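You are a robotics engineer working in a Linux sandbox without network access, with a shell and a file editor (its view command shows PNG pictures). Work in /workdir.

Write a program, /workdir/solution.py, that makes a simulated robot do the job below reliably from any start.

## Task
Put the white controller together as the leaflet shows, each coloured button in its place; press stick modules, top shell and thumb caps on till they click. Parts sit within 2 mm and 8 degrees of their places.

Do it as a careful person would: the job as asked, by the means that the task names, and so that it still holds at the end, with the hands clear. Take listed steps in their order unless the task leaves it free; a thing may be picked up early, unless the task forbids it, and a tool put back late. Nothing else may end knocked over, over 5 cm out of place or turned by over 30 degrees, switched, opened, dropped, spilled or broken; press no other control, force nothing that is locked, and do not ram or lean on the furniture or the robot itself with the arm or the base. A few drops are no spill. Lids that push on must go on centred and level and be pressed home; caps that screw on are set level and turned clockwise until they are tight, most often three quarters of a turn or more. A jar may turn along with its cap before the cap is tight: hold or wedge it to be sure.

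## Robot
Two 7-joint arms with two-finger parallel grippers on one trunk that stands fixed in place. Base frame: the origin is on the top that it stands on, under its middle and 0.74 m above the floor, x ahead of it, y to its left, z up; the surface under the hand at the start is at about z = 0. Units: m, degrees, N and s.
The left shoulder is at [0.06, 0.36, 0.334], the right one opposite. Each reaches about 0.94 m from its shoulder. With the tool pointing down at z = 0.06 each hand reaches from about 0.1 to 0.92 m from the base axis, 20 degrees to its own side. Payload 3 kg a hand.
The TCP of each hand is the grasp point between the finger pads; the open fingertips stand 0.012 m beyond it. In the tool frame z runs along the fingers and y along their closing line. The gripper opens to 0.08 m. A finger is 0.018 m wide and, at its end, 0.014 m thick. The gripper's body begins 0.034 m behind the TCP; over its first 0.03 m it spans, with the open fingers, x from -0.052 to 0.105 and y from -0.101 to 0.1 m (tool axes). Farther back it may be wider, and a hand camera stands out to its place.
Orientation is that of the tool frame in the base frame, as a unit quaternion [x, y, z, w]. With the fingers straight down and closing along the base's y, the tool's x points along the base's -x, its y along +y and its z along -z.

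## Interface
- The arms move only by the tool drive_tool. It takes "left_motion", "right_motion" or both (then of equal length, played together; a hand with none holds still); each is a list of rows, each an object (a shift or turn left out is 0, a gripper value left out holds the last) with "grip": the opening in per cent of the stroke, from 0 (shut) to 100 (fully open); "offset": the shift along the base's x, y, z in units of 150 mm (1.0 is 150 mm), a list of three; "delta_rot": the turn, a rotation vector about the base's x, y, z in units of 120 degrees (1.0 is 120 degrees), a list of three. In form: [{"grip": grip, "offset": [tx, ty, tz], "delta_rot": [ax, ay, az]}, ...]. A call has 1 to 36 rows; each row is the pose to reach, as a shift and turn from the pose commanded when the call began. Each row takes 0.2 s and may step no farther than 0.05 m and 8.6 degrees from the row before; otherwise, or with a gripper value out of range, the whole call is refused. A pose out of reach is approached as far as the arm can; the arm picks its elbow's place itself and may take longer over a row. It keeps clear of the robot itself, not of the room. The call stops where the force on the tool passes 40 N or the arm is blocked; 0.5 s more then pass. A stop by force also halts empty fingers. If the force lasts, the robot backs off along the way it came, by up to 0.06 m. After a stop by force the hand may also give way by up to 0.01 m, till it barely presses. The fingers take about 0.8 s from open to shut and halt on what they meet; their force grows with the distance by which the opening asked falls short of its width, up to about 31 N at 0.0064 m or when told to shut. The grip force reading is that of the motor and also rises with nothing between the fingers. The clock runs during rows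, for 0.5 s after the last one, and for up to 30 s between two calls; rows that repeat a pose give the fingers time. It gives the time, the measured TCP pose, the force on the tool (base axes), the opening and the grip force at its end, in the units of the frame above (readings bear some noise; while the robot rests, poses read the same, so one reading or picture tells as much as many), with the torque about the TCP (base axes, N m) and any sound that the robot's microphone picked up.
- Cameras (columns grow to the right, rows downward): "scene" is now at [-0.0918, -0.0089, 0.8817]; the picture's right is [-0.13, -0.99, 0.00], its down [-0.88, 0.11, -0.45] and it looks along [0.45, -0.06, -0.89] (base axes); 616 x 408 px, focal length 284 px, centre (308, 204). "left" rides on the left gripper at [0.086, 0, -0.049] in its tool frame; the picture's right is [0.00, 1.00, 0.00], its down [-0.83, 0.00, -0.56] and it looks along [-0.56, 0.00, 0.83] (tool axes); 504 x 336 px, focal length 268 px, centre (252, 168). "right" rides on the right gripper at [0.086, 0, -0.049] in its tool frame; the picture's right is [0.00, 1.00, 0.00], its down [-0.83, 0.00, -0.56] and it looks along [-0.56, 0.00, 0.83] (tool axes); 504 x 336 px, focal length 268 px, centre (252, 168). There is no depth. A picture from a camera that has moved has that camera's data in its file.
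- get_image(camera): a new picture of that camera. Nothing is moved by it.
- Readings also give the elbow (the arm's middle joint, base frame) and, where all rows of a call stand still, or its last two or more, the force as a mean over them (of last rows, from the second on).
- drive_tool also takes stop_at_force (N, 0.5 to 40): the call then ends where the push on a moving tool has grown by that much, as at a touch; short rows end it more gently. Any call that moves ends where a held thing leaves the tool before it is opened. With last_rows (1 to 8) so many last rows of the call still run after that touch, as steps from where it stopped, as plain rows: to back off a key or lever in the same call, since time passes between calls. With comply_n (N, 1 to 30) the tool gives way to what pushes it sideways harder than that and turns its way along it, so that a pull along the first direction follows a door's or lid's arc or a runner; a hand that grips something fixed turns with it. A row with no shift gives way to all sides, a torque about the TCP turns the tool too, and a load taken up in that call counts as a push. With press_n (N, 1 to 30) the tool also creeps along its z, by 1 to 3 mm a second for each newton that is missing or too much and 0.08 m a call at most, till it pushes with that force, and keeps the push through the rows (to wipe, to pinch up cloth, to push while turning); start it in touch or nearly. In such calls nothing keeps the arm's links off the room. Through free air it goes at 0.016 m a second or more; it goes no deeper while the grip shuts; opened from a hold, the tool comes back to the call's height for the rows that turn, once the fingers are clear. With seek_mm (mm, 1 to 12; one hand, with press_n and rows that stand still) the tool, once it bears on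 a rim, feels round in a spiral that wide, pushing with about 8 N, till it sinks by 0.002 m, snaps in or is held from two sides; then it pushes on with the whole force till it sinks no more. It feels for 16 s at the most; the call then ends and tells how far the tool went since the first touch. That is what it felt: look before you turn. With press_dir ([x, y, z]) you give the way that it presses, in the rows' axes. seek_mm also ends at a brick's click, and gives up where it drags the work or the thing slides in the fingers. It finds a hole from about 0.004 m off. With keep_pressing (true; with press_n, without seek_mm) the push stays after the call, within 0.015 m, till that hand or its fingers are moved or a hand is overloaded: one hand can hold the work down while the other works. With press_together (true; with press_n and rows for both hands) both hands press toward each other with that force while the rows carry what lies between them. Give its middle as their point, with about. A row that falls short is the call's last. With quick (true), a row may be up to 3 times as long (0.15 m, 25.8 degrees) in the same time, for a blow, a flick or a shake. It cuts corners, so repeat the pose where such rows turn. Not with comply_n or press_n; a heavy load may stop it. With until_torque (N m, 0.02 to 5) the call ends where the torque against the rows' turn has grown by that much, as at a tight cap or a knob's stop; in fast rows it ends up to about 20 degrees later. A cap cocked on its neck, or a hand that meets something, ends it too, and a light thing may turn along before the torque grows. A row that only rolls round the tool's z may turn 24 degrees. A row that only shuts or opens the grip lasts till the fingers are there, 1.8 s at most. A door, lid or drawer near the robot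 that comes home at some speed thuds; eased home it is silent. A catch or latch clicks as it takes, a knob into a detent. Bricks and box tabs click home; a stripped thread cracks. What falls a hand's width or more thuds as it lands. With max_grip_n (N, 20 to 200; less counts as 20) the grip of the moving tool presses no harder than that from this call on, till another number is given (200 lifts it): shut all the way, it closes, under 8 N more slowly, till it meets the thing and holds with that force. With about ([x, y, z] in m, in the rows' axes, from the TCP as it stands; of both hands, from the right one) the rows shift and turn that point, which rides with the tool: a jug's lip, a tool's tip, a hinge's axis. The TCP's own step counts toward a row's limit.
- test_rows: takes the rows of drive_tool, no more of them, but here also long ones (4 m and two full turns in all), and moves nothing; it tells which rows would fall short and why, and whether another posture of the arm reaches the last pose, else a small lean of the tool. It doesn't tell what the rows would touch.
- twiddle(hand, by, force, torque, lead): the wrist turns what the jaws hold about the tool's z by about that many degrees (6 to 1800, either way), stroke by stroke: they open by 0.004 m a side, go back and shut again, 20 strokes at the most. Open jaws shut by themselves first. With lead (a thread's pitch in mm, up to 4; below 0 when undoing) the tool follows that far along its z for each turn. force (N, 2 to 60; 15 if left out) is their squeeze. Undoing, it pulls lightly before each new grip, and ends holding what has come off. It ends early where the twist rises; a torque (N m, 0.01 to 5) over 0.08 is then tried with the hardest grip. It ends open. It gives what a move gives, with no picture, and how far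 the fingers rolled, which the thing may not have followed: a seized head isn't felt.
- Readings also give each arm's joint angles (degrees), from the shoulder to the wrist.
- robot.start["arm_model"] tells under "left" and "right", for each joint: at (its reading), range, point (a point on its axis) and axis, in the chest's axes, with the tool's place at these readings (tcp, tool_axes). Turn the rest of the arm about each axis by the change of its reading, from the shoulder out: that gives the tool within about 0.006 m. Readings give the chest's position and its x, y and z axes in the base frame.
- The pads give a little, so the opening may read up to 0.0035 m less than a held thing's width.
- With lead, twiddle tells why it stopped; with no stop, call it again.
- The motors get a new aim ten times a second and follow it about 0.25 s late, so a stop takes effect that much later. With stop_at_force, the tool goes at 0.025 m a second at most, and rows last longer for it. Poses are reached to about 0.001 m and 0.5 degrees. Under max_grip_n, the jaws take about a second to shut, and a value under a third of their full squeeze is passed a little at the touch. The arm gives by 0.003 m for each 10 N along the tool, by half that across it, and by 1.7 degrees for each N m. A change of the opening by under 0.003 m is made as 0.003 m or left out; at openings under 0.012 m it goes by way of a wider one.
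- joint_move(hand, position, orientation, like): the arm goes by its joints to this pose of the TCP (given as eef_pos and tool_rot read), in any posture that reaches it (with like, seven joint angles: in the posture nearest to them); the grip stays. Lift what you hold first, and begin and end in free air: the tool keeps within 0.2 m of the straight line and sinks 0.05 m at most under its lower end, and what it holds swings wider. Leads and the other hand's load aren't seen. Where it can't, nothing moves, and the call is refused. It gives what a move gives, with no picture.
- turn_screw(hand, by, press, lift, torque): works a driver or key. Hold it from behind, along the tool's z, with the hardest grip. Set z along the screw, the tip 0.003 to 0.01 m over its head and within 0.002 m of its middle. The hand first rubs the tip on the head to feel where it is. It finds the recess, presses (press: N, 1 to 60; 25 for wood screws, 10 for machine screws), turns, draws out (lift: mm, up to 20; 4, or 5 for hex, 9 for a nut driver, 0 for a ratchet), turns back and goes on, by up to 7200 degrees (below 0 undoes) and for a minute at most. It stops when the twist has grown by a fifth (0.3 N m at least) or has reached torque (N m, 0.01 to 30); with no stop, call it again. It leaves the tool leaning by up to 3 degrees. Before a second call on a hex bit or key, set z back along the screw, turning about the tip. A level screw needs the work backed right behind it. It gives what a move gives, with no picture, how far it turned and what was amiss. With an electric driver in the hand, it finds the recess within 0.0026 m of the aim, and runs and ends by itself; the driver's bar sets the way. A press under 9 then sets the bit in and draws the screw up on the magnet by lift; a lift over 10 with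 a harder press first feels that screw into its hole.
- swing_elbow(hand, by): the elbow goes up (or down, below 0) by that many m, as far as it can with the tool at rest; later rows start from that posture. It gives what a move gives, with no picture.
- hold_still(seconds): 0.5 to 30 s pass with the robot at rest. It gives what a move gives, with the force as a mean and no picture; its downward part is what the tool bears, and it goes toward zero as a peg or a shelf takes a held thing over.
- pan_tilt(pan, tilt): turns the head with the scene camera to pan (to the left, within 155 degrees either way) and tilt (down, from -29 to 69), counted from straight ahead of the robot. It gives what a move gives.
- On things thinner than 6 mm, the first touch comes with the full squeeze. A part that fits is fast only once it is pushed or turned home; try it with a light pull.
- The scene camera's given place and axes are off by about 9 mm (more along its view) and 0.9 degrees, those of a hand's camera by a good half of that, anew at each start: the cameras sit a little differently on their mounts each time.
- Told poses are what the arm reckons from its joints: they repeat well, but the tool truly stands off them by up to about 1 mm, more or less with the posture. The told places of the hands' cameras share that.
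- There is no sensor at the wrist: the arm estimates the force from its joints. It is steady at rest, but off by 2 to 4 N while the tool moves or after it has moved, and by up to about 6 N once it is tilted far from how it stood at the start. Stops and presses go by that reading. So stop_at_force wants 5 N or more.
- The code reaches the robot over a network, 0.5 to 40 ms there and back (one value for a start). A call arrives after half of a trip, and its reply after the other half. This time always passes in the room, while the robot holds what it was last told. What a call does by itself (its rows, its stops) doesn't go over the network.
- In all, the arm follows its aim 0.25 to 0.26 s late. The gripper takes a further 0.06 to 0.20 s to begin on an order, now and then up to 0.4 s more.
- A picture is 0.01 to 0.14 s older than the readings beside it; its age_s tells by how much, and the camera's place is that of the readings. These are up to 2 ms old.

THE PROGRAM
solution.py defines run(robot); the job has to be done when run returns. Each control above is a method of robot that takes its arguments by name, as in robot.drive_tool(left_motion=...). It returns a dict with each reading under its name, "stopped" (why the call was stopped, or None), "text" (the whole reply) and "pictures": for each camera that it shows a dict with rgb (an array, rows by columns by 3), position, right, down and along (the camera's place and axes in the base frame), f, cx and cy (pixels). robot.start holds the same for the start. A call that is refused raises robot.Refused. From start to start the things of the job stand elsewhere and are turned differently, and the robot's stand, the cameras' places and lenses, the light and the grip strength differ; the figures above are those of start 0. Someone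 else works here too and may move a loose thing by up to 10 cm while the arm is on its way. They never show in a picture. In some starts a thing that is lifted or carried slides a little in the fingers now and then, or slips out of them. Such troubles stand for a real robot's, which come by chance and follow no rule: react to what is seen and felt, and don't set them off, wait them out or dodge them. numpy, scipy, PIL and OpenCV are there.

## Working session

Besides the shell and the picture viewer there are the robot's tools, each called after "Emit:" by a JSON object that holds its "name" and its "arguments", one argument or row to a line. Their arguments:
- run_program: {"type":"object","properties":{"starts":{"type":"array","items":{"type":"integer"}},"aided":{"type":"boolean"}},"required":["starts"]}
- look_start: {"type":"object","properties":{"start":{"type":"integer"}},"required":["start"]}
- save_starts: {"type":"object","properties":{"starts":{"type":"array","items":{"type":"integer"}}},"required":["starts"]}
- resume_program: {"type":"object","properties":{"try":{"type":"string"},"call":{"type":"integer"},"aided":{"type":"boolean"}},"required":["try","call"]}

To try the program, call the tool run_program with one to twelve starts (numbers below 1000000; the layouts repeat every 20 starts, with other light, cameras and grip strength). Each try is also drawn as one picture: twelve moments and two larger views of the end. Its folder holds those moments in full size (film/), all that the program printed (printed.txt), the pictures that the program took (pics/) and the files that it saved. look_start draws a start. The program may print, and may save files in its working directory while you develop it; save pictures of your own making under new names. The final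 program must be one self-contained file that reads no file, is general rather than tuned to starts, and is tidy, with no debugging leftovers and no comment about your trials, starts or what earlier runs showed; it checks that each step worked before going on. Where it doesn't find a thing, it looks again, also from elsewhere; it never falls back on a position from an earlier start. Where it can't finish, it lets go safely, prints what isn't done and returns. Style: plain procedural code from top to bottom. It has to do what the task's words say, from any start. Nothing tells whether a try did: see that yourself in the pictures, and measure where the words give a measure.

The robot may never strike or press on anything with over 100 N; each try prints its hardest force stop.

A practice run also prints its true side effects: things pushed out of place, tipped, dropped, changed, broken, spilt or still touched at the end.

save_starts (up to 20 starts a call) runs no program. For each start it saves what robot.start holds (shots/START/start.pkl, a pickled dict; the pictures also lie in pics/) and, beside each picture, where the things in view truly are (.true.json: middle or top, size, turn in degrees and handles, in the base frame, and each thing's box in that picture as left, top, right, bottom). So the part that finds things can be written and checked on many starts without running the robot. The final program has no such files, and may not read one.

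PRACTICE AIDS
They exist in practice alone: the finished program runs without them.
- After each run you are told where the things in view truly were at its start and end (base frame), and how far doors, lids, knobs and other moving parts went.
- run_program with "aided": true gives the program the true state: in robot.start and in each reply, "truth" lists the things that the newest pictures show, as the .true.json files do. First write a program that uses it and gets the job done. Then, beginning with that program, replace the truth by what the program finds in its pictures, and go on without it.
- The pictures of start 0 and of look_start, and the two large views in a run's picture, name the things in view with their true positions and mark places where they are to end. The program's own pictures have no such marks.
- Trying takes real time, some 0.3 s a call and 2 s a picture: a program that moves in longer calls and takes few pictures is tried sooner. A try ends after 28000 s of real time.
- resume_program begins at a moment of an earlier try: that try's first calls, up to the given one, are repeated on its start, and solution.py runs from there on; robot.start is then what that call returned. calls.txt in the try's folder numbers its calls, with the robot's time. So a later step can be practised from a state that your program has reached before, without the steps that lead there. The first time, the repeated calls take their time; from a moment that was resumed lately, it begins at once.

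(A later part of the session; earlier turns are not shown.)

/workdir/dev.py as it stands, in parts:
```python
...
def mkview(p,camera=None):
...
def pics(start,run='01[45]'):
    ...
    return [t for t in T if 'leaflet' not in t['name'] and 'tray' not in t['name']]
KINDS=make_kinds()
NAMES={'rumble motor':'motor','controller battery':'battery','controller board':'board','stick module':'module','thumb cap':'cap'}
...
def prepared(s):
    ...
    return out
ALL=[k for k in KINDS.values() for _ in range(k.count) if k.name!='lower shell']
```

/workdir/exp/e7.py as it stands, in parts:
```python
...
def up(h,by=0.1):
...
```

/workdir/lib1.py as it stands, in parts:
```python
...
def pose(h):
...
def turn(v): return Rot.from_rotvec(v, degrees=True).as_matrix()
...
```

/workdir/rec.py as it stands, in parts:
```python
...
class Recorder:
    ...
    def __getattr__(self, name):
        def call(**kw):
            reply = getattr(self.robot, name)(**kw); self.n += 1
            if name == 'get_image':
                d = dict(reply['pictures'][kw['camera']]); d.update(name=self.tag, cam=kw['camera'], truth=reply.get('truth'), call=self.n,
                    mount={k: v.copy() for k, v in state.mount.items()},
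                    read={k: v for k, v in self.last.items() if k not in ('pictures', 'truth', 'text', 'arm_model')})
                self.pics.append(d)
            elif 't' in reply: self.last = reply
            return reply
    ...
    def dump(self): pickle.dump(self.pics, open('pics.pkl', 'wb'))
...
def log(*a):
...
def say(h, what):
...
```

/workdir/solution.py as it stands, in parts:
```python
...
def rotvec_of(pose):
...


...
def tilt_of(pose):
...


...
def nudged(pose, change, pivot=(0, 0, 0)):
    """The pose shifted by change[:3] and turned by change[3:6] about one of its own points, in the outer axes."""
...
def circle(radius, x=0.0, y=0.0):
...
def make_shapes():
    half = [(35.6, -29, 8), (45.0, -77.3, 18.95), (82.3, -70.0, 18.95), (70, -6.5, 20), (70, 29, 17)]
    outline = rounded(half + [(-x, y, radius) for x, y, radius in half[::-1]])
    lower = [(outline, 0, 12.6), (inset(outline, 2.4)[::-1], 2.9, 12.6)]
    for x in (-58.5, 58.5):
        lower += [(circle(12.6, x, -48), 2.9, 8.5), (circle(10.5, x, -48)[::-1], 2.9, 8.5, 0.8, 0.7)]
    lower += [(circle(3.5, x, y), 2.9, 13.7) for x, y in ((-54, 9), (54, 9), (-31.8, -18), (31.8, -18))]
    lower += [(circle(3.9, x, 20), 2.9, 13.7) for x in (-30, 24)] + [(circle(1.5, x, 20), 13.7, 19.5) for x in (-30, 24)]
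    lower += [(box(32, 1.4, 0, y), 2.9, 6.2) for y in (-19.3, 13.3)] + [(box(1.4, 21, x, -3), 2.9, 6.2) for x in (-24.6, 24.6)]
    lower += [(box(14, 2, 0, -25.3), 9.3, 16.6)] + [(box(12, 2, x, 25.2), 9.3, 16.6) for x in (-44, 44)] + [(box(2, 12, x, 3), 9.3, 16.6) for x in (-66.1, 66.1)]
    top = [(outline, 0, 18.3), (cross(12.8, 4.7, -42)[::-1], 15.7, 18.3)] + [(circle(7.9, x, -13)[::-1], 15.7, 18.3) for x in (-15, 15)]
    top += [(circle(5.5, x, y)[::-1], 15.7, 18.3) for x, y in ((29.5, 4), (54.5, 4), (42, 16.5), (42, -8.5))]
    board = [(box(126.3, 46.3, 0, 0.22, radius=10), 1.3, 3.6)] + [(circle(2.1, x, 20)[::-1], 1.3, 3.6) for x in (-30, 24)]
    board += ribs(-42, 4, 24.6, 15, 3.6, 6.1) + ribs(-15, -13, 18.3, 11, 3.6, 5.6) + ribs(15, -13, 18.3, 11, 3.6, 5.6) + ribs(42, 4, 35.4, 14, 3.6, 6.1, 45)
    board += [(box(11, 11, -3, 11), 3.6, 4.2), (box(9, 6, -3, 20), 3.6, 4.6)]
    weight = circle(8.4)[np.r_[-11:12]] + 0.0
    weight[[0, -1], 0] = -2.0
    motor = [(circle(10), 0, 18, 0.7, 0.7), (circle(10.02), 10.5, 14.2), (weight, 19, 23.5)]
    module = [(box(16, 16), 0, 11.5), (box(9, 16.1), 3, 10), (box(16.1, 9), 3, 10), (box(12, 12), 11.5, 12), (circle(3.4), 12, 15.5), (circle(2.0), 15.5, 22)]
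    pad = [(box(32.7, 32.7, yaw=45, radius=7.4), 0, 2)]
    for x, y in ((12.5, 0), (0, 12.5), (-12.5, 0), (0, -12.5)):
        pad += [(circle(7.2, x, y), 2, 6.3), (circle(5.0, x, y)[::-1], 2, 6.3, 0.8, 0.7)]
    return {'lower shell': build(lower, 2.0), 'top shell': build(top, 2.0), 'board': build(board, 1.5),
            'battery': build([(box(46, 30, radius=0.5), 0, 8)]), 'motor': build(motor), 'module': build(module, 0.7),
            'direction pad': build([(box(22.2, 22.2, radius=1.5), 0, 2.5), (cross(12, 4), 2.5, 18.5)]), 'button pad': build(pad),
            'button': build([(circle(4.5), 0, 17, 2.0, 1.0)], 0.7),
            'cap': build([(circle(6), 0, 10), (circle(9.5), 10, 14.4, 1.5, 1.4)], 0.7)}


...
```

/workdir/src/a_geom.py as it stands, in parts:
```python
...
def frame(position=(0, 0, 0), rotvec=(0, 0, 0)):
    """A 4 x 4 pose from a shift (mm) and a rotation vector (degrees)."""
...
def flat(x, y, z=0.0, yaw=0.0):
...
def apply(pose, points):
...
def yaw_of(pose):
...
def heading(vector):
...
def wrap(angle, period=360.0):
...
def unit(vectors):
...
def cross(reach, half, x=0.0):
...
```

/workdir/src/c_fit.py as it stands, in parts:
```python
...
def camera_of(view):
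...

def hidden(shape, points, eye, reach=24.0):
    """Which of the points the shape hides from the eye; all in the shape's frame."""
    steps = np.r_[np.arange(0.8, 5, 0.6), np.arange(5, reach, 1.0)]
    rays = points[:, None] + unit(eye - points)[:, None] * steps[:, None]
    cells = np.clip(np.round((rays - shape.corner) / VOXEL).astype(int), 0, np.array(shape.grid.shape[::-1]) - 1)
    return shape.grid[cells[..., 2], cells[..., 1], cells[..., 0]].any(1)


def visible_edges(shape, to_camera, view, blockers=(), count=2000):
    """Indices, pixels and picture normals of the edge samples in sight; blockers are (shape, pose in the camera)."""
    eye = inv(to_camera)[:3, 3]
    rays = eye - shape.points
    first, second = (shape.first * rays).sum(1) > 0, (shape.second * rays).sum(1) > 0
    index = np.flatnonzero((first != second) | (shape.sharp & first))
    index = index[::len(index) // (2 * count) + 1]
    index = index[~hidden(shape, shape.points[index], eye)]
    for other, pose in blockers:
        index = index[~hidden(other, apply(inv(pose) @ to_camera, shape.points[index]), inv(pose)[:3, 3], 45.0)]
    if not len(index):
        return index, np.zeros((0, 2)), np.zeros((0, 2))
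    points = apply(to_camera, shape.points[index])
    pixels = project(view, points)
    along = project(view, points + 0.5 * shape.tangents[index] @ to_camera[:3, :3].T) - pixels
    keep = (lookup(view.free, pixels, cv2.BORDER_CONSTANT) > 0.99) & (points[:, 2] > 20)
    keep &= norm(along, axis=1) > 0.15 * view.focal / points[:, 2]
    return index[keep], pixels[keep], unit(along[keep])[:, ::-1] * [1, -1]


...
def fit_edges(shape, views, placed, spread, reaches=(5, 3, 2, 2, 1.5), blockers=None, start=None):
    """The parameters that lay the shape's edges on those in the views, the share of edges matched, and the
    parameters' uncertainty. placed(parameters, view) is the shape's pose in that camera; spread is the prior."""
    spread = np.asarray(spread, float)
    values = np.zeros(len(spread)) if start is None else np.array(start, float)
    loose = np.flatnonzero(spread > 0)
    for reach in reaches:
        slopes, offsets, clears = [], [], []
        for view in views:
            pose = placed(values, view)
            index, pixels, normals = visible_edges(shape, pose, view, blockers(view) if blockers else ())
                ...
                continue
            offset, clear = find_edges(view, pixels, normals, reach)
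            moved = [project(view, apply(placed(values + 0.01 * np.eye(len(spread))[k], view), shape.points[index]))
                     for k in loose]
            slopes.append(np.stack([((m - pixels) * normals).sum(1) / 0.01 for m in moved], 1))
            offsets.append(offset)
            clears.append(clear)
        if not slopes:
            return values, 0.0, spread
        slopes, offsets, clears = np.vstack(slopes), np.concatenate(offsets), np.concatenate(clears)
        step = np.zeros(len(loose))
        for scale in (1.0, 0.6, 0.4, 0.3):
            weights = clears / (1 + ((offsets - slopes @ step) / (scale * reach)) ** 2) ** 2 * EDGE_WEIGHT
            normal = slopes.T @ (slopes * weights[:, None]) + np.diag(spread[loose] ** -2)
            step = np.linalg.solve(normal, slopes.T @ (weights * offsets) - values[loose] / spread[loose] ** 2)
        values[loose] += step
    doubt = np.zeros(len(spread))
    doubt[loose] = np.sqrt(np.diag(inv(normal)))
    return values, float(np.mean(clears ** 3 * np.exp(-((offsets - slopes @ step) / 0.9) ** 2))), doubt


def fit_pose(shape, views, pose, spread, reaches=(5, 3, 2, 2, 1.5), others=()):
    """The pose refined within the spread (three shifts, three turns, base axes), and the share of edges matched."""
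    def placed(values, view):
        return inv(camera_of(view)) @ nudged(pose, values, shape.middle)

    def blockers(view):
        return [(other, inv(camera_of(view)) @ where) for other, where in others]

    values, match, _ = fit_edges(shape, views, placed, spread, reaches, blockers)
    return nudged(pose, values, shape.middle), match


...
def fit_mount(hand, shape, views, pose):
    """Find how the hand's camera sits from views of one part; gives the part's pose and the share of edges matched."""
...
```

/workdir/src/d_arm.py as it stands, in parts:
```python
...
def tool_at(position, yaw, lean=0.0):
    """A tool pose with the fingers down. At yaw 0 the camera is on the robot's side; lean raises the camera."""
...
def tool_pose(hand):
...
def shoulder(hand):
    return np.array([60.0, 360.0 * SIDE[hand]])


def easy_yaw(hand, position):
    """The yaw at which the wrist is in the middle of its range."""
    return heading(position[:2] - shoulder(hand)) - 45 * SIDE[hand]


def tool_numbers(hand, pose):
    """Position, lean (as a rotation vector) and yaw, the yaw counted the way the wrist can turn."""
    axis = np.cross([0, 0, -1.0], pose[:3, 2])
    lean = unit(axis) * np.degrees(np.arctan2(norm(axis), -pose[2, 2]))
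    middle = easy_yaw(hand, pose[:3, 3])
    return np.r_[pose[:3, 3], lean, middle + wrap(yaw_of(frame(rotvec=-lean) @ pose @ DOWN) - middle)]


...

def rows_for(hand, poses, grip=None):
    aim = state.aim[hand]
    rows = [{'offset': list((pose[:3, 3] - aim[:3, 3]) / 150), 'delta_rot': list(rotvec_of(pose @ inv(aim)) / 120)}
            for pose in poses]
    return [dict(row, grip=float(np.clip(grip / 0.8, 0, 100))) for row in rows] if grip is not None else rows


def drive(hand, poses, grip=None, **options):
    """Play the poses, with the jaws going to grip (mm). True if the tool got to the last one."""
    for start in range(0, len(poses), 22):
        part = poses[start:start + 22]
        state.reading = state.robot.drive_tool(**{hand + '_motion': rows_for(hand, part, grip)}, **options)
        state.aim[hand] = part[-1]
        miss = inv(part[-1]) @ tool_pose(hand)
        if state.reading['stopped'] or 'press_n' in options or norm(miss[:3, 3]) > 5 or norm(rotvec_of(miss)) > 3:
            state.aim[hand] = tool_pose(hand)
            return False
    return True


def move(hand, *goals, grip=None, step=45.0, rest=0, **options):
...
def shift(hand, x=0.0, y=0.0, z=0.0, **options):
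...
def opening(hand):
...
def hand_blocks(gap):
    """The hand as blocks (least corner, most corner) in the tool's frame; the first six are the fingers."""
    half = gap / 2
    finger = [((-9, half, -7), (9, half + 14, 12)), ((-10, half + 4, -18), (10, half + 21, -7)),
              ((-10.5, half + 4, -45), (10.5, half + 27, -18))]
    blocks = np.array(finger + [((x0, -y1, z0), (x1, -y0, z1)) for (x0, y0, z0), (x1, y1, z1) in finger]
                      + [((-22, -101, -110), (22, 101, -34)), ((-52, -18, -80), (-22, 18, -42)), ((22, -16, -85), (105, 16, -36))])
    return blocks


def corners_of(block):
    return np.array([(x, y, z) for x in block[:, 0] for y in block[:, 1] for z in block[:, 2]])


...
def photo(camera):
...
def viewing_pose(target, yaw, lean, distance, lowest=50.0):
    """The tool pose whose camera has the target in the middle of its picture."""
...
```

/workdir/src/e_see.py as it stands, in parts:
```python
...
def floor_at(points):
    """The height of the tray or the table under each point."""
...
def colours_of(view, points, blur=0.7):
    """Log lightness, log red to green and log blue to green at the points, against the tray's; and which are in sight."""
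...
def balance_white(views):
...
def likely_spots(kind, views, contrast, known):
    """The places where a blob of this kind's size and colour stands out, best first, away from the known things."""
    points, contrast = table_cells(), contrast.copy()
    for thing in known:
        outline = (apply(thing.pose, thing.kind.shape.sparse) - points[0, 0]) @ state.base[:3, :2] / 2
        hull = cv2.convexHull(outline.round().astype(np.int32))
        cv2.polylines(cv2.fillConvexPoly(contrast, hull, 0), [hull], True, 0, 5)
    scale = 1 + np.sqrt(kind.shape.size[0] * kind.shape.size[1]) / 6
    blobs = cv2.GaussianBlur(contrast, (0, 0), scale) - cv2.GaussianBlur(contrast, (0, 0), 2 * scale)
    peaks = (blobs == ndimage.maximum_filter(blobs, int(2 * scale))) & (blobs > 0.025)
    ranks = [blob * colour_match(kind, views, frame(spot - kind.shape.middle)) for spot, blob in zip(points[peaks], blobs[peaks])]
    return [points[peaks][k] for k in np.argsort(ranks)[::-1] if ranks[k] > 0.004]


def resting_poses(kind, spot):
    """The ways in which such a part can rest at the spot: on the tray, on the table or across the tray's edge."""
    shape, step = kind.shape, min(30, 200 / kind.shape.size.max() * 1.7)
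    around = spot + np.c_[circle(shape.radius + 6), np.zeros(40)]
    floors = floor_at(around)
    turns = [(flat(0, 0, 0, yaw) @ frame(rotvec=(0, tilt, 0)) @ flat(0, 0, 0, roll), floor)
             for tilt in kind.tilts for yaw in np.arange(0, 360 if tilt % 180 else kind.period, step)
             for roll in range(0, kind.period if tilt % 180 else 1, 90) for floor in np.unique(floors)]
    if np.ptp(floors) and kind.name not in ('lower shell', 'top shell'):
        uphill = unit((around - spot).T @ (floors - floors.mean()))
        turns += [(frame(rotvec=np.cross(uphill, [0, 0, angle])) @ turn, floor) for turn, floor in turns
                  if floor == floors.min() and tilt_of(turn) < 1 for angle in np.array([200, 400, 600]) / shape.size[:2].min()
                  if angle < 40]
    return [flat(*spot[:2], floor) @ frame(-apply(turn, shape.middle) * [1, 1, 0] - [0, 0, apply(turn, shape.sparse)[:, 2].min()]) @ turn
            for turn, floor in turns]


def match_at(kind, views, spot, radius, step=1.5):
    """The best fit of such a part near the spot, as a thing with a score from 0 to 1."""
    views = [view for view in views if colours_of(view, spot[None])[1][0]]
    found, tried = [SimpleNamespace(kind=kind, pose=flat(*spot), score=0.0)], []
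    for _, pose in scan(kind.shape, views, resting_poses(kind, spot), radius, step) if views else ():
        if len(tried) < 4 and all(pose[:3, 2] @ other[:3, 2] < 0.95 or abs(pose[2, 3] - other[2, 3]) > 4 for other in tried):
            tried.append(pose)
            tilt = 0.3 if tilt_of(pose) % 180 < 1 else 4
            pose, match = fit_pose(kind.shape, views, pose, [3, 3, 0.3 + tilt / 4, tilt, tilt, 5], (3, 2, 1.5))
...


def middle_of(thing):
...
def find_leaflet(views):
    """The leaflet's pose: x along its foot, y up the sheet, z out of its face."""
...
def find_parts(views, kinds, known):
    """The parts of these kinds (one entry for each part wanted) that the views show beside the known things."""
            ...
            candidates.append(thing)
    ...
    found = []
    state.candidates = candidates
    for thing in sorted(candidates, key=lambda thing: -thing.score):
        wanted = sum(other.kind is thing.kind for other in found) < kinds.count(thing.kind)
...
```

```bash
cd /workdir
cat > src/0_head.py <<'E'
from itertools import count, permutations, product

import cv2
import numpy as np
from numpy.linalg import inv, norm
from scipy import ndimage
from scipy.optimize import least_squares
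from scipy.spatial import cKDTree
from scipy.spatial.transform import Rotation


class Record:
    def __init__(self, **fields):
        self.__dict__.update(fields)


class Stuck(Exception):
    """The job cannot go on."""


VOXEL = 0.4
SIDE = {'left': 1, 'right': -1}
DOWN = np.diag([-1.0, 1.0, -1.0, 1.0])
CAMERA = np.array([[0, -0.8271, -0.5621, 86], [1, 0, 0, 0], [0, -0.5621, 0.8271, -49], [0, 0, 0, 1]])
TRAY_SIZE, TRAY_MIDDLE = np.array([540.0, 260.0, 8.05]), np.array([0.0, 7.0, 0.0])
LEAFLET_SIZE = (420.0, 302.0)
LEANS = (-31, 50)
state = Record(mount=dict.fromkeys(SIDE, CAMERA), white=dict.fromkeys(SIDE, np.zeros(3)), leaflet=None, things=[],
               load=None, clicks=0)
E
sed -i 's/SimpleNamespace/Record/g; s/ \* EDGE_WEIGHT//' src/*.py t1.py dev.py
python - <<'E'
s=open('/workdir/src/d_arm.py').read()
a=s.index('def tool_numbers'); b=s.index('def rows_for')
s=s[:a]+'''def joints_for(hand, tool):
    """The wrist's place and the angles of joints 1 and 4 to 7 at this pose, with the elbow up."""
    angles = np.radians(np.arange(-209, 120, 3.0))[:, None]
    axis = tool[:3, 2]
    outward = -np.cos(angles) * tool[:3, 0] - SIDE[hand] * np.sin(angles) * tool[:3, 1]
    wrist = tool[:3, 3] - 207 * axis - 88 * outward
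    span = wrist - shoulder(hand)
    length, radial = norm(span, axis=1), unit(span * [1, 1, 0])
    at_wrist = np.arccos(np.clip((392.8 ** 2 + length ** 2 - 326.6 ** 2) / (2 * 392.8 * length), -1, 1))
    slope = (np.arccos(span[:, 2] / length) + at_wrist + np.radians(12.1))[:, None]
    forearm = np.sin(slope) * radial + np.cos(slope) * [0, 0, 1]
    hinge = np.cross(outward, axis)
    twist = np.degrees(np.arccos(np.clip((hinge * np.cross([0, 0, 1], radial)).sum(1), -1, 1)))
    k = np.argmin(600 * abs((hinge * forearm).sum(1)) + twist)
    bend = 206.8 - np.degrees(np.arccos(np.clip((392.8 ** 2 + 326.6 ** 2 - length[k] ** 2) / (2 * 392.8 * 326.6), -1, 1)))
    fold = np.degrees(np.arctan2(forearm[k] @ outward[k], forearm[k] @ axis))
    return wrist[k], np.array([heading(span[k]), bend, twist[k], fold, np.degrees(angles[k, 0])])


def tool_numbers(hand, pose):
    """Position, lean (as a rotation vector, after the yaw) and yaw, the yaw counted the way the wrist can turn."""
    axis = np.cross([0, 0, -1.0], pose[:3, 2])
    lean = unit(axis) * np.degrees(np.arctan2(norm(axis), -pose[2, 2]))
    middle = easy_yaw(hand, pose[:3, 3])
    yaw = middle + wrap(yaw_of(frame(rotvec=-lean) @ pose @ DOWN) - middle)
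    return np.r_[pose[:3, 3], apply(flat(0, 0, 0, -yaw), lean), yaw]


def way_between(hand, start, goal, step=45.0):
    first = tool_numbers(hand, start)
    change = tool_numbers(hand, goal) - first
    rows = int(np.ceil(max(norm(change[:3]) / step, norm(change[3:]) / 7.5, 0.1)))
    stations = first + np.outer(np.arange(1, rows + 1) / rows, change)
    return [flat(*numbers[:3], numbers[6]) @ frame(rotvec=numbers[3:6]) @ DOWN for numbers in stations]


'''+s[b:]
s=s.replace("return np.array([60.0, 360.0 * SIDE[hand]])","return np.array([60.0, 360.0 * SIDE[hand], 334.0])").replace("heading(position[:2] - shoulder(hand))","heading(position - shoulder(hand))")
open('/workdir/src/d_arm.py','w').write(s)
E
cat > t2.py <<'E'
from dev import *
rows=[]
for s in (21,23,35):
    for p in pics(s):
        state.reading=p['read']; h=p['cam']; j=np.array(p['read'][h+'_joint angles']); w,q=joints_for(h,tool_pose(h))
        if s==21 or abs(j[2])>30: print(h[0],p['name'][:4],j.round().astype(int),q.round().astype(int))
t0=time.time(); T=tool_pose(h)
for i in range(1000): joints_for(h,T)
print(time.time()-t0)
E
python t2.py
```

```text
r surv [ 13 -22  15 165 -26  54 -45] [ 27 164  32  57 -41]
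r surv [ 20  -9  24 150 -20  61 -33] [ 44 149  25  62 -29]
r surv [ 26   9  30 130 -22  70 -21] [ 55 130  17  69 -26]
r cal [ 24   2  24 158  -3  20  81] [ 49 158   0  20  79]
r cal [ 14  19  25 133   8  56  24] [ 40 133  17  58  16]
r cal [ 11   2  35 159  -3  20 -41] [ 47 159   1  20 -44]
r cal [ 24  11  36 148 -52  46 -30] [ 61 149  46  42 -35]
r cal [   2    5   43  156   -9   20 -127] [  47  156    1   20 -134]
l surv [ 30 -10  12 152 -23  60 -33] [-42 152  25  61 -32]
l surv [ 36   6  19 132 -20  69 -23] [-55 132  18  68 -26]
l cal [  26   19   29  135  -19   30 -109] [ -57  135    1   28 -122]
l cal [ 58  24  12 123 -41  55 -36] [-69 124  36  52 -38]
l cal [ 41  16  16 138  -9  27 -26] [-58 138   0  27 -32]
l cal [ 40  30  10 113  16  62  29] [-50 112  21  64  25]
l cal [ 61  16  -1 136   1  28  88] [-60 137   2  28  88]
l leaf [ 58 -30  -9 149 -24  40  40] [-49 149  16  38  34]
l leaf [ 56  -8   7 125 -27  56  82] [-64 125  27  57  82]
l dots [46 32  7 97 -9 48 43] [-52  97   4  48  40]
r cal [ 18  29  30 119   4  59  35] [ 47 119  19  62  25]
r cal [ 13  14  40 144 -21  26 -20] [ 55 145   0  25 -35]
r cal [ 33  23  35 130 -51  57 -29] [ 68 131  37  49 -38]
r cal [  -1   22   52  140  -34   31 -101] [  55  142    0   26 -125]
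l surv [ 23   7  32 132 -22  69 -22] [-55 132  18  68 -26]
l cal [  12    9   36  151  -13   23 -120] [ -51  151    2   22 -131]
r cal [ 18  29  30 120   4  59  35] [ 47 119  19  62  25]
r cal [ 13  15  39 144 -21  26 -20] [ 55 145   0  25 -35]
r cal [ 33  23  35 130 -51  57 -29] [ 68 131  37  49 -38]
r cal [  -1   22   52  140  -34   31 -101] [  55  142    0   25 -125]
l surv [ 24   8  31 131 -22  70 -22] [-55 132  18  68 -26]
l cal [  12    9   36  151  -13   23 -121] [ -50  151    1   22 -131]
0.10006332397460938
```

```bash
cd /workdir && cat > src/b_parts.py <<'E'
def make_kinds():
    """The kinds of part. colours: see colours_of; period: the turn that leaves the part alike; tilts: those at which
    it can rest; grips: direction and width; patch: half width, foot and top of the face that the fingers press on;
    tips and offsets: where the fingertips may be when it is put in; entry: the height from which it engages."""
    shapes, all_round = make_shapes(), range(0, 360, 15)

    def kind(name, colours, period, tilts=(0,), grips=(), patch=None, tips=(), offsets=(0,), entry=0.0, clicks=False):
        return Record(name=name, shape=shapes['button' if name.endswith(' button') else name], period=period,
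                      colours=np.reshape(colours, (-1, 3)), tilts=tilts, grips=grips, patch=patch, tips=tips,
                      offsets=offsets, entry=entry, clicks=clicks)

    def square(width, depth=None):
        return [(0, width), (90, depth or width), (180, width), (270, depth or width)]

    hues = {'teal': (-0.65, -0.72, 0), 'yellow': (-0.45, 0.25, -1.24), 'purple': (-0.55, 0.31, 0.63), 'orange': (-0.6, 0.61, -0.7)}
    kinds = [
        kind('lower shell', (-0.9, 0, 0), 360),
        kind('top shell', (0.3, 0.04, -0.07), 360, (0,), [(90, 58), (270, 58)], (15, 0, 18), (6,), (0, 14, -14), 8, True),
        kind('board', (-0.6, -0.6, -0.34), 360, (0,), [(90, 46.3), (270, 46.3)], (30, 1.3, 3.6), (0.8,), (20, -20, 26, -26), 6.5),
        kind('battery', (-0.3, -0.4, 0.42), 180, (0,), square(46, 30), (15, 0, 8), (4,), (0, 4, -4), 3.5),
        kind('motor', [(-0.25, 0.2, -0.45), (-0.2, 0.15, -0.25), (-0.1, 0.15, -0.1)], 360, (0, 90),
             [(turn, 20) for turn in all_round], (0, 0, 18), (11,), (0, 3, -3), 6),
        kind('module', [(-0.05, 0.01, -0.08), (-0.1, -0.12, -0.15)], 90, (0, 90), square(16), (8, 0, 11.5), (3.5, 6), (0, 3, -3), 3, True),
        kind('direction pad', (-0.8, 0.02, 0), 90, (0, 90, 180), square(24), (4, 2.5, 18.5), (6, 10), (0, 3, -3), 3),
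        kind('button pad', (0.15, 0.02, -0.07), 90, (0, 180), square(39.4), (0, 0, 6.3), (3,), (0, 3, -3), 3),
        kind('cap', (-1.25, 0.03, -0.02), 15, (0, 71, 180), [(turn, 19) for turn in all_round], (0, 9, 13), (6, 8.5), (0, 2, -2), 7, True)]
    kinds += [kind(hue + ' button', colour, 15, (0, 90, 180), [(turn, 9) for turn in all_round], (0, 0, 15), (7, 10),
                   (0, 3.5, -3.5), 5) for hue, colour in hues.items()]
    return {kind.name: kind for kind in kinds}
E
python - <<'E'
s=open('/workdir/src/c_fit.py').read()
s=s.replace('''def hidden(shape, points, eye, reach=24.0):
    """Which of the points the shape hides from the eye; all in the shape's frame."""
    steps = np.r_[np.arange(0.8, 5, 0.6), np.arange(5, reach, 1.0)]
''','''def hidden(shape, points, eye, reach=24.0):
    """Which of the points the shape hides from the eye; all in the shape's frame."""
    steps = np.r_[np.arange(0.8, 5, 0.6), np.arange(5, 24, 1.0), np.arange(24, reach, 1.8)]
''')
s=s.replace("inv(pose)[:3, 3], 45.0)]","inv(pose)[:3, 3], 130.0)]")
s=s.replace('''    """The parameters that lay the shape's edges on those in the views, the share of edges matched, and the
    parameters' uncertainty. placed(parameters, view) is the shape's pose in that camera; spread is the prior."""''','''    """The parameters that lay the shape's edges on those in the views, and the share of edges matched.
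    placed(parameters, view) is the shape's pose in that camera; spread is how far each parameter is likely to go."""''')
s=s.replace("return values, 0.0, spread","return values, 0.0")
s=s.replace('''    doubt = np.zeros(len(spread))
    doubt[loose] = np.sqrt(np.diag(inv(normal)))
''','').replace(" / 0.9) ** 2))), doubt"," / 0.9) ** 2)))").replace("values, match, _ =","values, match =")
s=s.replace('''        return [(other, inv(camera_of(view)) @ where) for other, where in others]''','''        return [(other.kind.shape, inv(camera_of(view)) @ (view.told @ other.held if other is state.load else other.pose))
                for other in others]''')
s=s.replace('''the share of edges matched."""
    def placed(values, view):
        return inv(camera_of(view)) @ nudged''','''the share of edges matched.
    The other things may hide parts of it."""
    def placed(values, view):
        return inv(camera_of(view)) @ nudged''')
open('/workdir/src/c_fit.py','w').write(s)

s=open('/workdir/src/d_arm.py').read()
s=s.replace('''        state.aim[hand] = part[-1]
''','''        state.aim[hand] = part[-1]
        state.clicks += 'snap' in (state.reading.get('heard') or '')
        say(hand, 'drive %s' % (options or ''), part[-1])  #dev
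''')
s=s.replace(" or 'press_n' in options","")
a=s.index("    blocks = np.array(finger"); b=s.index("def corners_of")
s=s[:a]+'''    body = [((-22, -101, -110), (22, 101, -34)), ((-52, -18, -80), (-22, 18, -44)), ((-55, -55, -260), (55, 55, -110)),
            ((22, -16, -85), (78, 16, -36)), ((78, -22, -95), (105, 22, -55))]
    return np.array(finger + [((x0, -y1, z0), (x1, -y0, z1)) for (x0, y0, z0), (x1, y1, z1) in finger] + body)


'''+s[b:]
s=s.replace('''def corners_of(block):
    return np.array([(x, y, z) for x in block[:, 0] for y in block[:, 1] for z in block[:, 2]])''','''def corners_of(blocks):
    return blocks[..., list(product((0, 1), repeat=3)), [0, 1, 2]].reshape(-1, 3)''')
open('/workdir/src/d_arm.py','w').write(s)

s=open('/workdir/src/e_see.py').read()
s=s.replace('''        outline = (apply(thing.pose, thing.kind.shape.sparse) - points[0, 0]) @ state.base[:3, :2] / 2
        hull = cv2.convexHull(outline.round().astype(np.int32))
        cv2.polylines(cv2.fillConvexPoly(contrast, hull, 0), [hull], True, 0, 5)
''','''        cells = np.zeros(contrast.shape, np.uint8)
        for cell in (apply(thing.pose, thing.kind.shape.sparse) - points[0, 0]) @ state.base[:3, :2] / 2:
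            cv2.circle(cells, cell.round().astype(int).tolist(), 5 if thing.kind.name == 'lower shell' else 2, 1, -1)
        contrast[ndimage.binary_fill_holes(cells)] = 0
''')
s=s.replace("for yaw in np.arange(0, 360 if tilt % 180 else kind.period, step)","for yaw in np.arange(0, 360 if tilt % 180 else kind.period, step)")
s=s.replace("step = kind.shape, min(30, 200 / kind.shape.size.max() * 1.7)","step = kind.shape, min(20, 340 / kind.shape.size.max())")
s=s.replace("> 0.55","> 0.5")
s=s.replace("    state.candidates = candidates\n","    state.candidates = candidates  #dev\n")
s=s.replace("def match_at(kind, views, spot, radius, step=1.5):","def match_at(kind, views, spot, radius, step=1.5, hints=()):").replace("resting_poses(kind, spot), radius, step)","[*hints, *resting_poses(kind, spot)], radius, step)")
s+='''

def read_buttons(views):
    """The kinds of button that the leaflet's view from above shows left, top, right and bottom, or None."""
    kinds = [kind for name, kind in state.kinds.items() if name.endswith(' button')]
    hues = unit(np.array([kind.colours[0, 1:] for kind in kinds]))
    dots = np.array([(-8.6, 0, 0), (0, 8.6, 0), (8.6, 0, 0), (0, -8.6, 0)]) + (129.5, 64.5, 0)
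    shifts = np.array([(x, y, 0) for x in range(-12, 13) for y in range(-12, 13)])
    readings = []
    for view in views:
        colours, seen = colours_of(view, apply(state.leaflet, shifts[:, None] + dots))
        for order in permutations(range(4)):
            strength = ((colours[..., 1:] * hues[list(order)]).sum(2) * seen)
            readings.append(((strength.min(1) + strength.mean(1) / 2).max(), order))
    (best, order), *others = sorted(readings, reverse=True)
    log('dots', best, order, max(score for score, other in others if other != order))  #dev
    clear = best > 0.3 and all(score < 0.85 * best for score, other in others if other != order)
    return [kinds[k] for k in order] if clear else None
'''
open('/workdir/src/e_see.py','w').write(s)
E
cat > src/f_plan.py <<'E'
# ---------------------------------------------------------------- room for the hand

def obstacles(*ignored):
    """Points on everything that the hand must keep off, apart from the floor."""
    clouds = [apply(thing.pose, thing.kind.shape.sparse) for thing in state.things if thing not in (*ignored, state.load)]
    edge = np.array([(u, v, 0) for u in np.arange(-270, 271, 3) for v in (-130, 130)]
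                    + [(u, v, 0) for v in np.arange(-130, 131, 3) for u in (-270, 270)]) + TRAY_MIDDLE
    pegs = [(*point, 7) for peg in ((-34.7, 34.6), (34.7, 34.6), (-76.2, 3), (76.2, 3), (0, -34.5)) for point in circle(4, *peg)[::4]]
    clouds += [apply(state.base, edge), apply(state.base, pegs)]
    clouds += [[(*point, z) for point in circle(85, *shoulder(hand)[:2]) for z in range(0, 400, 20)] for hand in SIDE]
    if state.leaflet is not None:
        sheet = [(x, y, 3) for x in np.arange(-212, 213, 8) for y in np.arange(0, 310, 8)]
        sides = [(x, y, z) for x in (-212, 212) for y in np.arange(0, 310, 8) for z in range(-140, 0, 10)]
        clouds.append(apply(state.leaflet, sheet + sides))
    return np.vstack(clouds)


def blocks_with_load(gap):
    if state.load is None:
        return hand_blocks(gap)
    points = apply(state.load.held, state.load.kind.shape.sparse)
    return np.vstack([hand_blocks(gap), [(points.min(0), points.max(0))]])


def room(tool, blocks, cloud):
    """The least distance of the blocks from the cloud, up to 20 mm; heights, being better known, count threefold."""
    corners = apply(tool, corners_of(blocks))
    if (corners[:, 2] - floor_at(corners)).min() < 0.4 or abs(apply(inv(state.base), corners)[:, 0]).max() > 560:
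        return -1.0
    local = apply(inv(tool), cloud)
    local = local[((local > blocks[:, 0].min(0) - 20) & (local < blocks[:, 1].max(0) + 20)).all(1)]
    outside = np.maximum(blocks[:, None, 0] - local, local - blocks[:, None, 1])
    distances = norm(np.maximum(outside, 0) * [1, 1, 3], axis=2) + np.minimum(outside.max(2), 0)
    return distances.min(initial=20.0)


def strain(hand, tool):
    """A cost that grows as the arm nears the limits of its joints; infinite beyond them."""
    wrist, (swing, bend, twist, fold, roll) = joints_for(hand, tool)
    spare = np.array([25 - SIDE[hand] * swing, bend - 22, 2 * (171 - bend), 95 - twist, fold + 26,
                      158 - abs(roll + 45), (wrist[2] - 100) / 2, 480 - abs(apply(inv(state.base), wrist)[0])])
    return 6 * np.exp(-spare / 12).sum() if spare.min() > 0 else np.inf


def pose_cost(hand, tool, gap, cloud):
    cost = strain(hand, tool)
    if cost < np.inf:
        distance = room(tool, hand_blocks(gap), cloud)
        return cost + 10 / distance if distance > 0.4 else np.inf
    return cost


def change_cost(hand, tool):
    """A small cost for changing hands or turning the tool, and a large one for a pose that has failed before."""
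    failed = sum(hand == other and norm((inv(pose) @ tool)[:3, 3]) < 15 and norm(rotvec_of(inv(pose) @ tool)) < 20
                 for other, pose in state.failed)
    return 8 * failed + (norm(rotvec_of(inv(state.aim[hand]) @ tool)) / 90 if hand == state.hand else 2.5)


def cheapest(options, finish):
    """Of options (cost, ...), the plan with the least cost; finish(...) gives the further cost and the plan."""
    least, best = np.inf, None
    for cost, *option in sorted(options, key=lambda option: option[0]):
        if cost >= least:
            break
        further, plan = finish(*option)
        if cost + further < least:
            least, best = cost + further, plan
    return least, best


# ---------------------------------------------------------------- choosing grips

def seat_pose(seat):
    return (seat.on.pose if seat.on else state.base) @ seat.pose


def plan_insertion(thing, seat):
    """A grip from above with which the part can be both taken and put in its seat, or None."""
    kind, cloud = thing.kind, obstacles(thing)
    if tilt_of(thing.pose) > 7:
        return None
    level = flat(*thing.pose[:3, 3], yaw_of(thing.pose))
    options = []
    for hand, tip, offset in product(SIDE, kind.tips, kind.offsets):
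        holds = [(turn, width, flat(0, 0, 0, turn - 90) @ tool_at((offset, 0, tip + 12), 0)) for turn, width in kind.grips]
        placings = {turn: pose_cost(hand, seat_pose(seat) @ hold, width + 5, cloud) for turn, width, hold in holds}
        for turn, width, hold in holds:
            placing, other = min((cost + abs(wrap(other + yaw_of(seat_pose(seat)) - turn - yaw_of(level))) / 300, other)
                                 for other, cost in placings.items() if (other - turn) % kind.period == 0)
            cost = placing + change_cost(hand, level @ hold) + kind.tips.index(tip) + 0.4 * (offset != kind.offsets[0])
            plan = dict(hand=hand, thing=thing, width=width, tool=level @ hold, held=inv(hold), turn=flat(0, 0, 0, other - turn))
            options += [(cost + extra, Record(gap=width + play, **plan)) for play, extra in ((10, 0), (5, 1.5))]
    return cheapest(options, lambda plan: (pose_cost(plan.hand, plan.tool, plan.gap, cloud), plan))[1]


def righting(kind, held, lean):
    """The lean at which to put down a part so that it ends as upright as can be, how far it must then fall, and a cost."""
    pitch = np.degrees(np.arctan2(*(DOWN @ held)[[0, 2], 2]))
    choices = []
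    for tilt in {*kind.tilts, *(-tilt for tilt in kind.tilts)}:
        final = np.clip(wrap(tilt - pitch), *LEANS)
        rest = abs(wrap(pitch + final - tilt))
        if rest < (10 if kind.shape.size[0] < 10 else 22):
            tool = tool_at((0, 0, 0), 0, final)
            fall = max(0, apply(tool @ held, kind.shape.sparse)[:, 2].min() - apply(tool, corners_of(hand_blocks(0)))[:, 2].min() + 0.8)
            choices.append((abs(tilt) / 3 + rest / 5 + fall ** 2 / 4 + (final / 45) ** 2, final, fall))
    return min(choices, default=(np.inf, lean, 0.0))


def rough_holds(thing):
    """Grips for a part in any pose, the tool leaning or not: cost, tool pose, the part's pose in the tool, width."""
    kind = thing.kind
    half, low, high = kind.patch
    patch = np.array([(x, 0, z) for x in np.linspace(-half, half, 1 + min(int(half), 6)) for z in np.linspace(low, high, 12)])
    upright = tilt_of(thing.pose) < 7
    for turn, width in kind.grips[::2 if upright and len(kind.grips) > 4 else 1]:
        square = thing.pose @ flat(0, 0, 0, turn - 90)
        slope, yaw = np.degrees(np.arcsin(square[2, 1])), heading(square[:3, 1]) - 90
        if abs(slope) > (8 if len(kind.grips) > 4 else 25):
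            continue
        levelled = nudged(square, np.r_[0, 0, 0, apply(flat(0, 0, 0, yaw), (-slope, 0, 0))], patch.mean(0))
        centre, bottom = apply(levelled, patch.mean(0)), apply(thing.pose, kind.shape.sparse)[:, 2].min()
        for lean, along, lift in product((-30, -20, -10, 0, 12, 25, 38, 49), range(-14, 15, 2), (1.2, 3, 5.5, 8.8)):
            height = bottom + lift + 12 * np.cos(np.radians(lean)) + 9 * abs(np.sin(np.radians(lean)))
            tool = flat(*centre[:2], height, yaw) @ tool_at((along, 0, 0), 0, lean)
            x, _, z = apply(inv(tool) @ levelled, patch).T
            bite = np.mean((abs(x) < 8.3) & (z < 11.3) & (z > -7))
            if bite > 0.2:
                held = inv(tool) @ levelled @ flat(0, 0, 0, 90 - turn)
                yield 1.2 / bite + abs(slope) / 8 + (lean / 45) ** 2 + righting(kind, held, lean)[0], tool, held, width, lean


def free_spots(thing):
    """Places on the tray for putting a part down, with a cost for being crowded or far."""
    spots = apply(state.base, [(u, v, 0) for u in range(-240, 241, 20) for v in range(-100, 111, 20)])
    cloud = obstacles(thing)
    cloud = cloud[(cloud[:, 2] > state.base[2, 3] + 1) & (cloud[:, 2] < 80)]
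    free = cKDTree(cloud[:, :2]).query(spots[:, :2])[0] - thing.kind.shape.radius
    inside = (TRAY_SIZE[:2] / 2 - abs(apply(inv(state.base), spots) - TRAY_MIDDLE)[:, :2]).min(1) - thing.kind.shape.radius
    costs = 90 / np.clip(free, 1, 70) + norm(spots - middle_of(thing), axis=1) / 200
    return [(cost, spot) for cost, spot, ok in zip(costs, spots, (free > 14) & (inside > 8)) if ok]


def plan_put_down(hand, thing, held, gap, spots, cloud):
    """The cost and the tool pose for putting a held part down at a free place; if it is to lie, its top points outward."""
    _, lean, fall = righting(thing.kind, held, 0)
    options = []
    for yaw in range(0, 360, 30):
        tool = tool_at((0, 0, 0), yaw, lean)
        points = apply(tool @ held, thing.kind.shape.sparse)
        foot = np.r_[points.mean(0)[:2], points[:, 2].min() - fall]
        for cost, spot in spots:
            awkward = abs(wrap(heading((tool @ held)[:3, 2]) - heading(spot - shoulder(hand)))) / 25 * (tilt_of(tool @ held) > 45)
            options.append((cost + awkward, frame(spot - foot) @ tool))
    return cheapest(options, lambda tool: (pose_cost(hand, frame((0, 0, 0.5)) @ tool, gap, cloud) + avoided(hand, tool), tool))


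def avoided(hand, tool):
    return 8 * sum(hand == other and norm((inv(pose) @ tool)[:3, 3]) < 30 for other, pose in state.failed)


def plan_move(thing):
    """A grip with which the part can be taken and put down at a free place, upright if that can be done, or None."""
    cloud, spots, put_downs = obstacles(thing), free_spots(thing), {}

    def finish(plan, key):
        cost = pose_cost(plan.hand, plan.tool, plan.gap, cloud)
        if cost < np.inf and key not in put_downs:
            put_downs[key] = plan_put_down(plan.hand, thing, plan.held, plan.gap, spots, cloud)[0]
        return cost + put_downs.get(key, np.inf) - 4, plan

    options, arms = [], {}
    for cost, tool, held, width, lean in rough_holds(thing):
        for hand in SIDE if cost < np.inf else ():
            key = hand, lean, round(yaw_of(tool @ DOWN))
            if key not in arms:
                arms[key] = strain(hand, tool) < np.inf and change_cost(hand, tool) + 4
            options += [(cost + arms[key] + extra, Record(hand=hand, thing=thing, width=width, gap=width + play, tool=tool,
                                                         held=held, turn=None), key)
                        for play, extra in ((10, 0), (5, 1.5)) if arms[key]]
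    return cheapest(options, finish)[1]
E
cat > src/g_act.py <<'E'
# ---------------------------------------------------------------- travelling and looking

def raised(hand, pose, height):
    lowest = apply(pose, corners_of(blocks_with_load(opening(hand))))[:, 2].min()
    return frame((0, 0, max(0, height - lowest))) @ pose


def at_ease(hand, pose):
    """An upright tool pose near this one, well within reach and well away from the leaflet."""
    numbers = tool_numbers(hand, pose)
    local = apply(inv(state.base), numbers[:3])
    span = (apply(state.base, (local[0], min(local[1], 50), 0)) - shoulder(hand))[:2]
    position = np.r_[shoulder(hand)[:2] + unit(span) * np.clip(norm(span), 380, 680), max(numbers[2], 130)]
    middle = easy_yaw(hand, position)
    return tool_at(position, np.clip(numbers[6], middle - 135, middle + 135))


def travel(hand, goal, grip=None):
    """Go up, across and down to the goal by the clearest way. True if the tool got there."""
    cloud, blocks, start = obstacles(), blocks_with_load(max(opening(hand), grip or 0)), state.aim[hand]
    height = 8 + max([apply(thing.pose, thing.kind.shape.sparse)[:, 2].max() for thing in state.things if thing is not state.load] + [35])

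    def trouble(way):
        stations = [pose for first, last in zip(way, way[1:]) for pose in way_between(hand, first, last, 25)]
        return sum((strain(hand, pose) == np.inf) + 3 * max(0, 1 - room(pose, blocks, cloud) / 6) for pose in stations[:-1])

    ways = [[raised(hand, pose, height + rise) for pose in way]
            for way in ([start, goal], [start, at_ease(hand, start), at_ease(hand, goal), goal]) for rise in (0, 50)]
    way = min(ways, key=trouble)
    log('  way', [w is way for w in ways].index(True), trouble(way))  #dev
    poses = []
    for first, last in zip([start] + way, way + [goal]):
        if not np.allclose(first, last, atol=0.01):
            poses += way_between(hand, first, last, 25 if state.load else 40) + [last]
    arrived = drive(hand, poses + [goal], grip)
    if abs(state.reading[hand + '_joint angles'][2]) > 25:
        try:
            state.reading = state.robot.swing_elbow(hand=hand, by=0.1)
            say(hand, 'elbow', goal)  #dev
        except state.robot.Refused:
            pass
    if not arrived and not (state.load and not holding(hand)):
        state.failed.append((hand, goal))
    return arrived


def park(hand):
    travel(hand, tool_at((500, 420 if hand == 'left' else -300, 420), -45 * SIDE[hand]), 80)


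def use(hand):
    if state.hand not in (None, hand):
        park(state.hand)
    state.hand = hand


def look(hand, target, yaw, lean, distance):
    use(hand)
    travel(hand, viewing_pose(target, yaw, lean, distance), 80)
    return photo(hand)


def two_views(hand, pose, lift, grip=None):
    """Pictures from beside and above the tool pose and from straight above it; None if the hand did not get there."""
    near, cloud = frame((0, 0, lift)) @ pose, obstacles()
    aside = flat(0, 0, 0, tool_numbers(hand, pose)[6])
    far = min((frame(apply(aside, step)) @ near for step in ((40, 0, 28), (15, 35, 28), (15, -35, 28), (-15, 30, 28), (-15, -30, 28))),
              key=lambda far: pose_cost(hand, far, max(opening(hand), grip or 0), cloud) > max(8, pose_cost(hand, near, 0, cloud) + 2))
    if travel(hand, far, grip):
        first = photo(hand)
        if move(hand, frame((0, 0, 28)) @ near, near, step=15, rest=2):
            return [first, photo(hand)]
    if not state.load or holding(hand):
        state.failed.append((hand, pose))
    return None


def survey(variant=0):
    """Pictures of the whole table from above; each variant takes them from other places."""
    x, y = ((350, 0), (300, 60), (410, -60), (260, -30))[variant % 4]
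    rows = {'right': (-320, -190, -60), 'left': (210, 70)}
    return [look(hand, (max(x, 350 if abs(row) > 300 else 0), row + y, 7), -90 * SIDE[hand], 30, 270)
            for hand in sorted(SIDE, key=lambda hand: hand != state.hand) for row in rows[hand]]


def find_loose_parts(views):
    """Find all the parts that are still to be put in."""
    state.things = [thing for thing in state.things if thing.seated]
    for thing in find_parts(views, [seat.kind for seat in state.seats if not seat.filled], state.things):
        state.things.append(Record(kind=thing.kind, pose=thing.pose, seated=False))
        log('  found', thing.kind.name, middle_of(thing), 'tilt %.0f score %.2f' % (tilt_of(thing.pose), thing.score))  #dev


def inspect(plan):
    """Look closely at the part that the plan is to take, and at its neighbours. False if it is not there."""
    hand, thing = plan.hand, plan.thing
    use(hand)
    tips = apply(plan.tool, corners_of(hand_blocks(plan.gap)))[:, 2].min()
    state.robot.tag = 'pick'  #dev
    views = two_views(hand, plan.tool, apply(thing.pose, thing.kind.shape.sparse)[:, 2].max() + 8 - tips, plan.gap)
    if not views:
        return True
    seen = match_at(thing.kind, views, middle_of(thing), 12, 1.0 if thing.kind.shape.radius < 40 else 2.0, [thing.pose])
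    log('  seen', thing.kind.name, middle_of(seen), 'moved', middle_of(seen) - middle_of(thing), 'tilt %.1f yaw %.0f score %.2f' % (tilt_of(seen.pose), yaw_of(seen.pose), seen.score))  #dev
    if seen.score < 0.3:
        return False
    thing.pose, state.inspected = seen.pose, thing
    return True


# ---------------------------------------------------------------- handling

def settle(hand, goal, tolerance=0.3):
    """Take up what the arm is short of the goal."""
    for share in (1, 0.7, 0.7, 0.7):
        miss = goal[:3, 3] - tool_pose(hand)[:3, 3]
        if norm(miss[:2]) < tolerance and abs(miss[2]) < 0.7 or not shift(hand, *np.clip(miss * share, -2, 2), stop_at_force=8):
            break


def squeeze_for(width):
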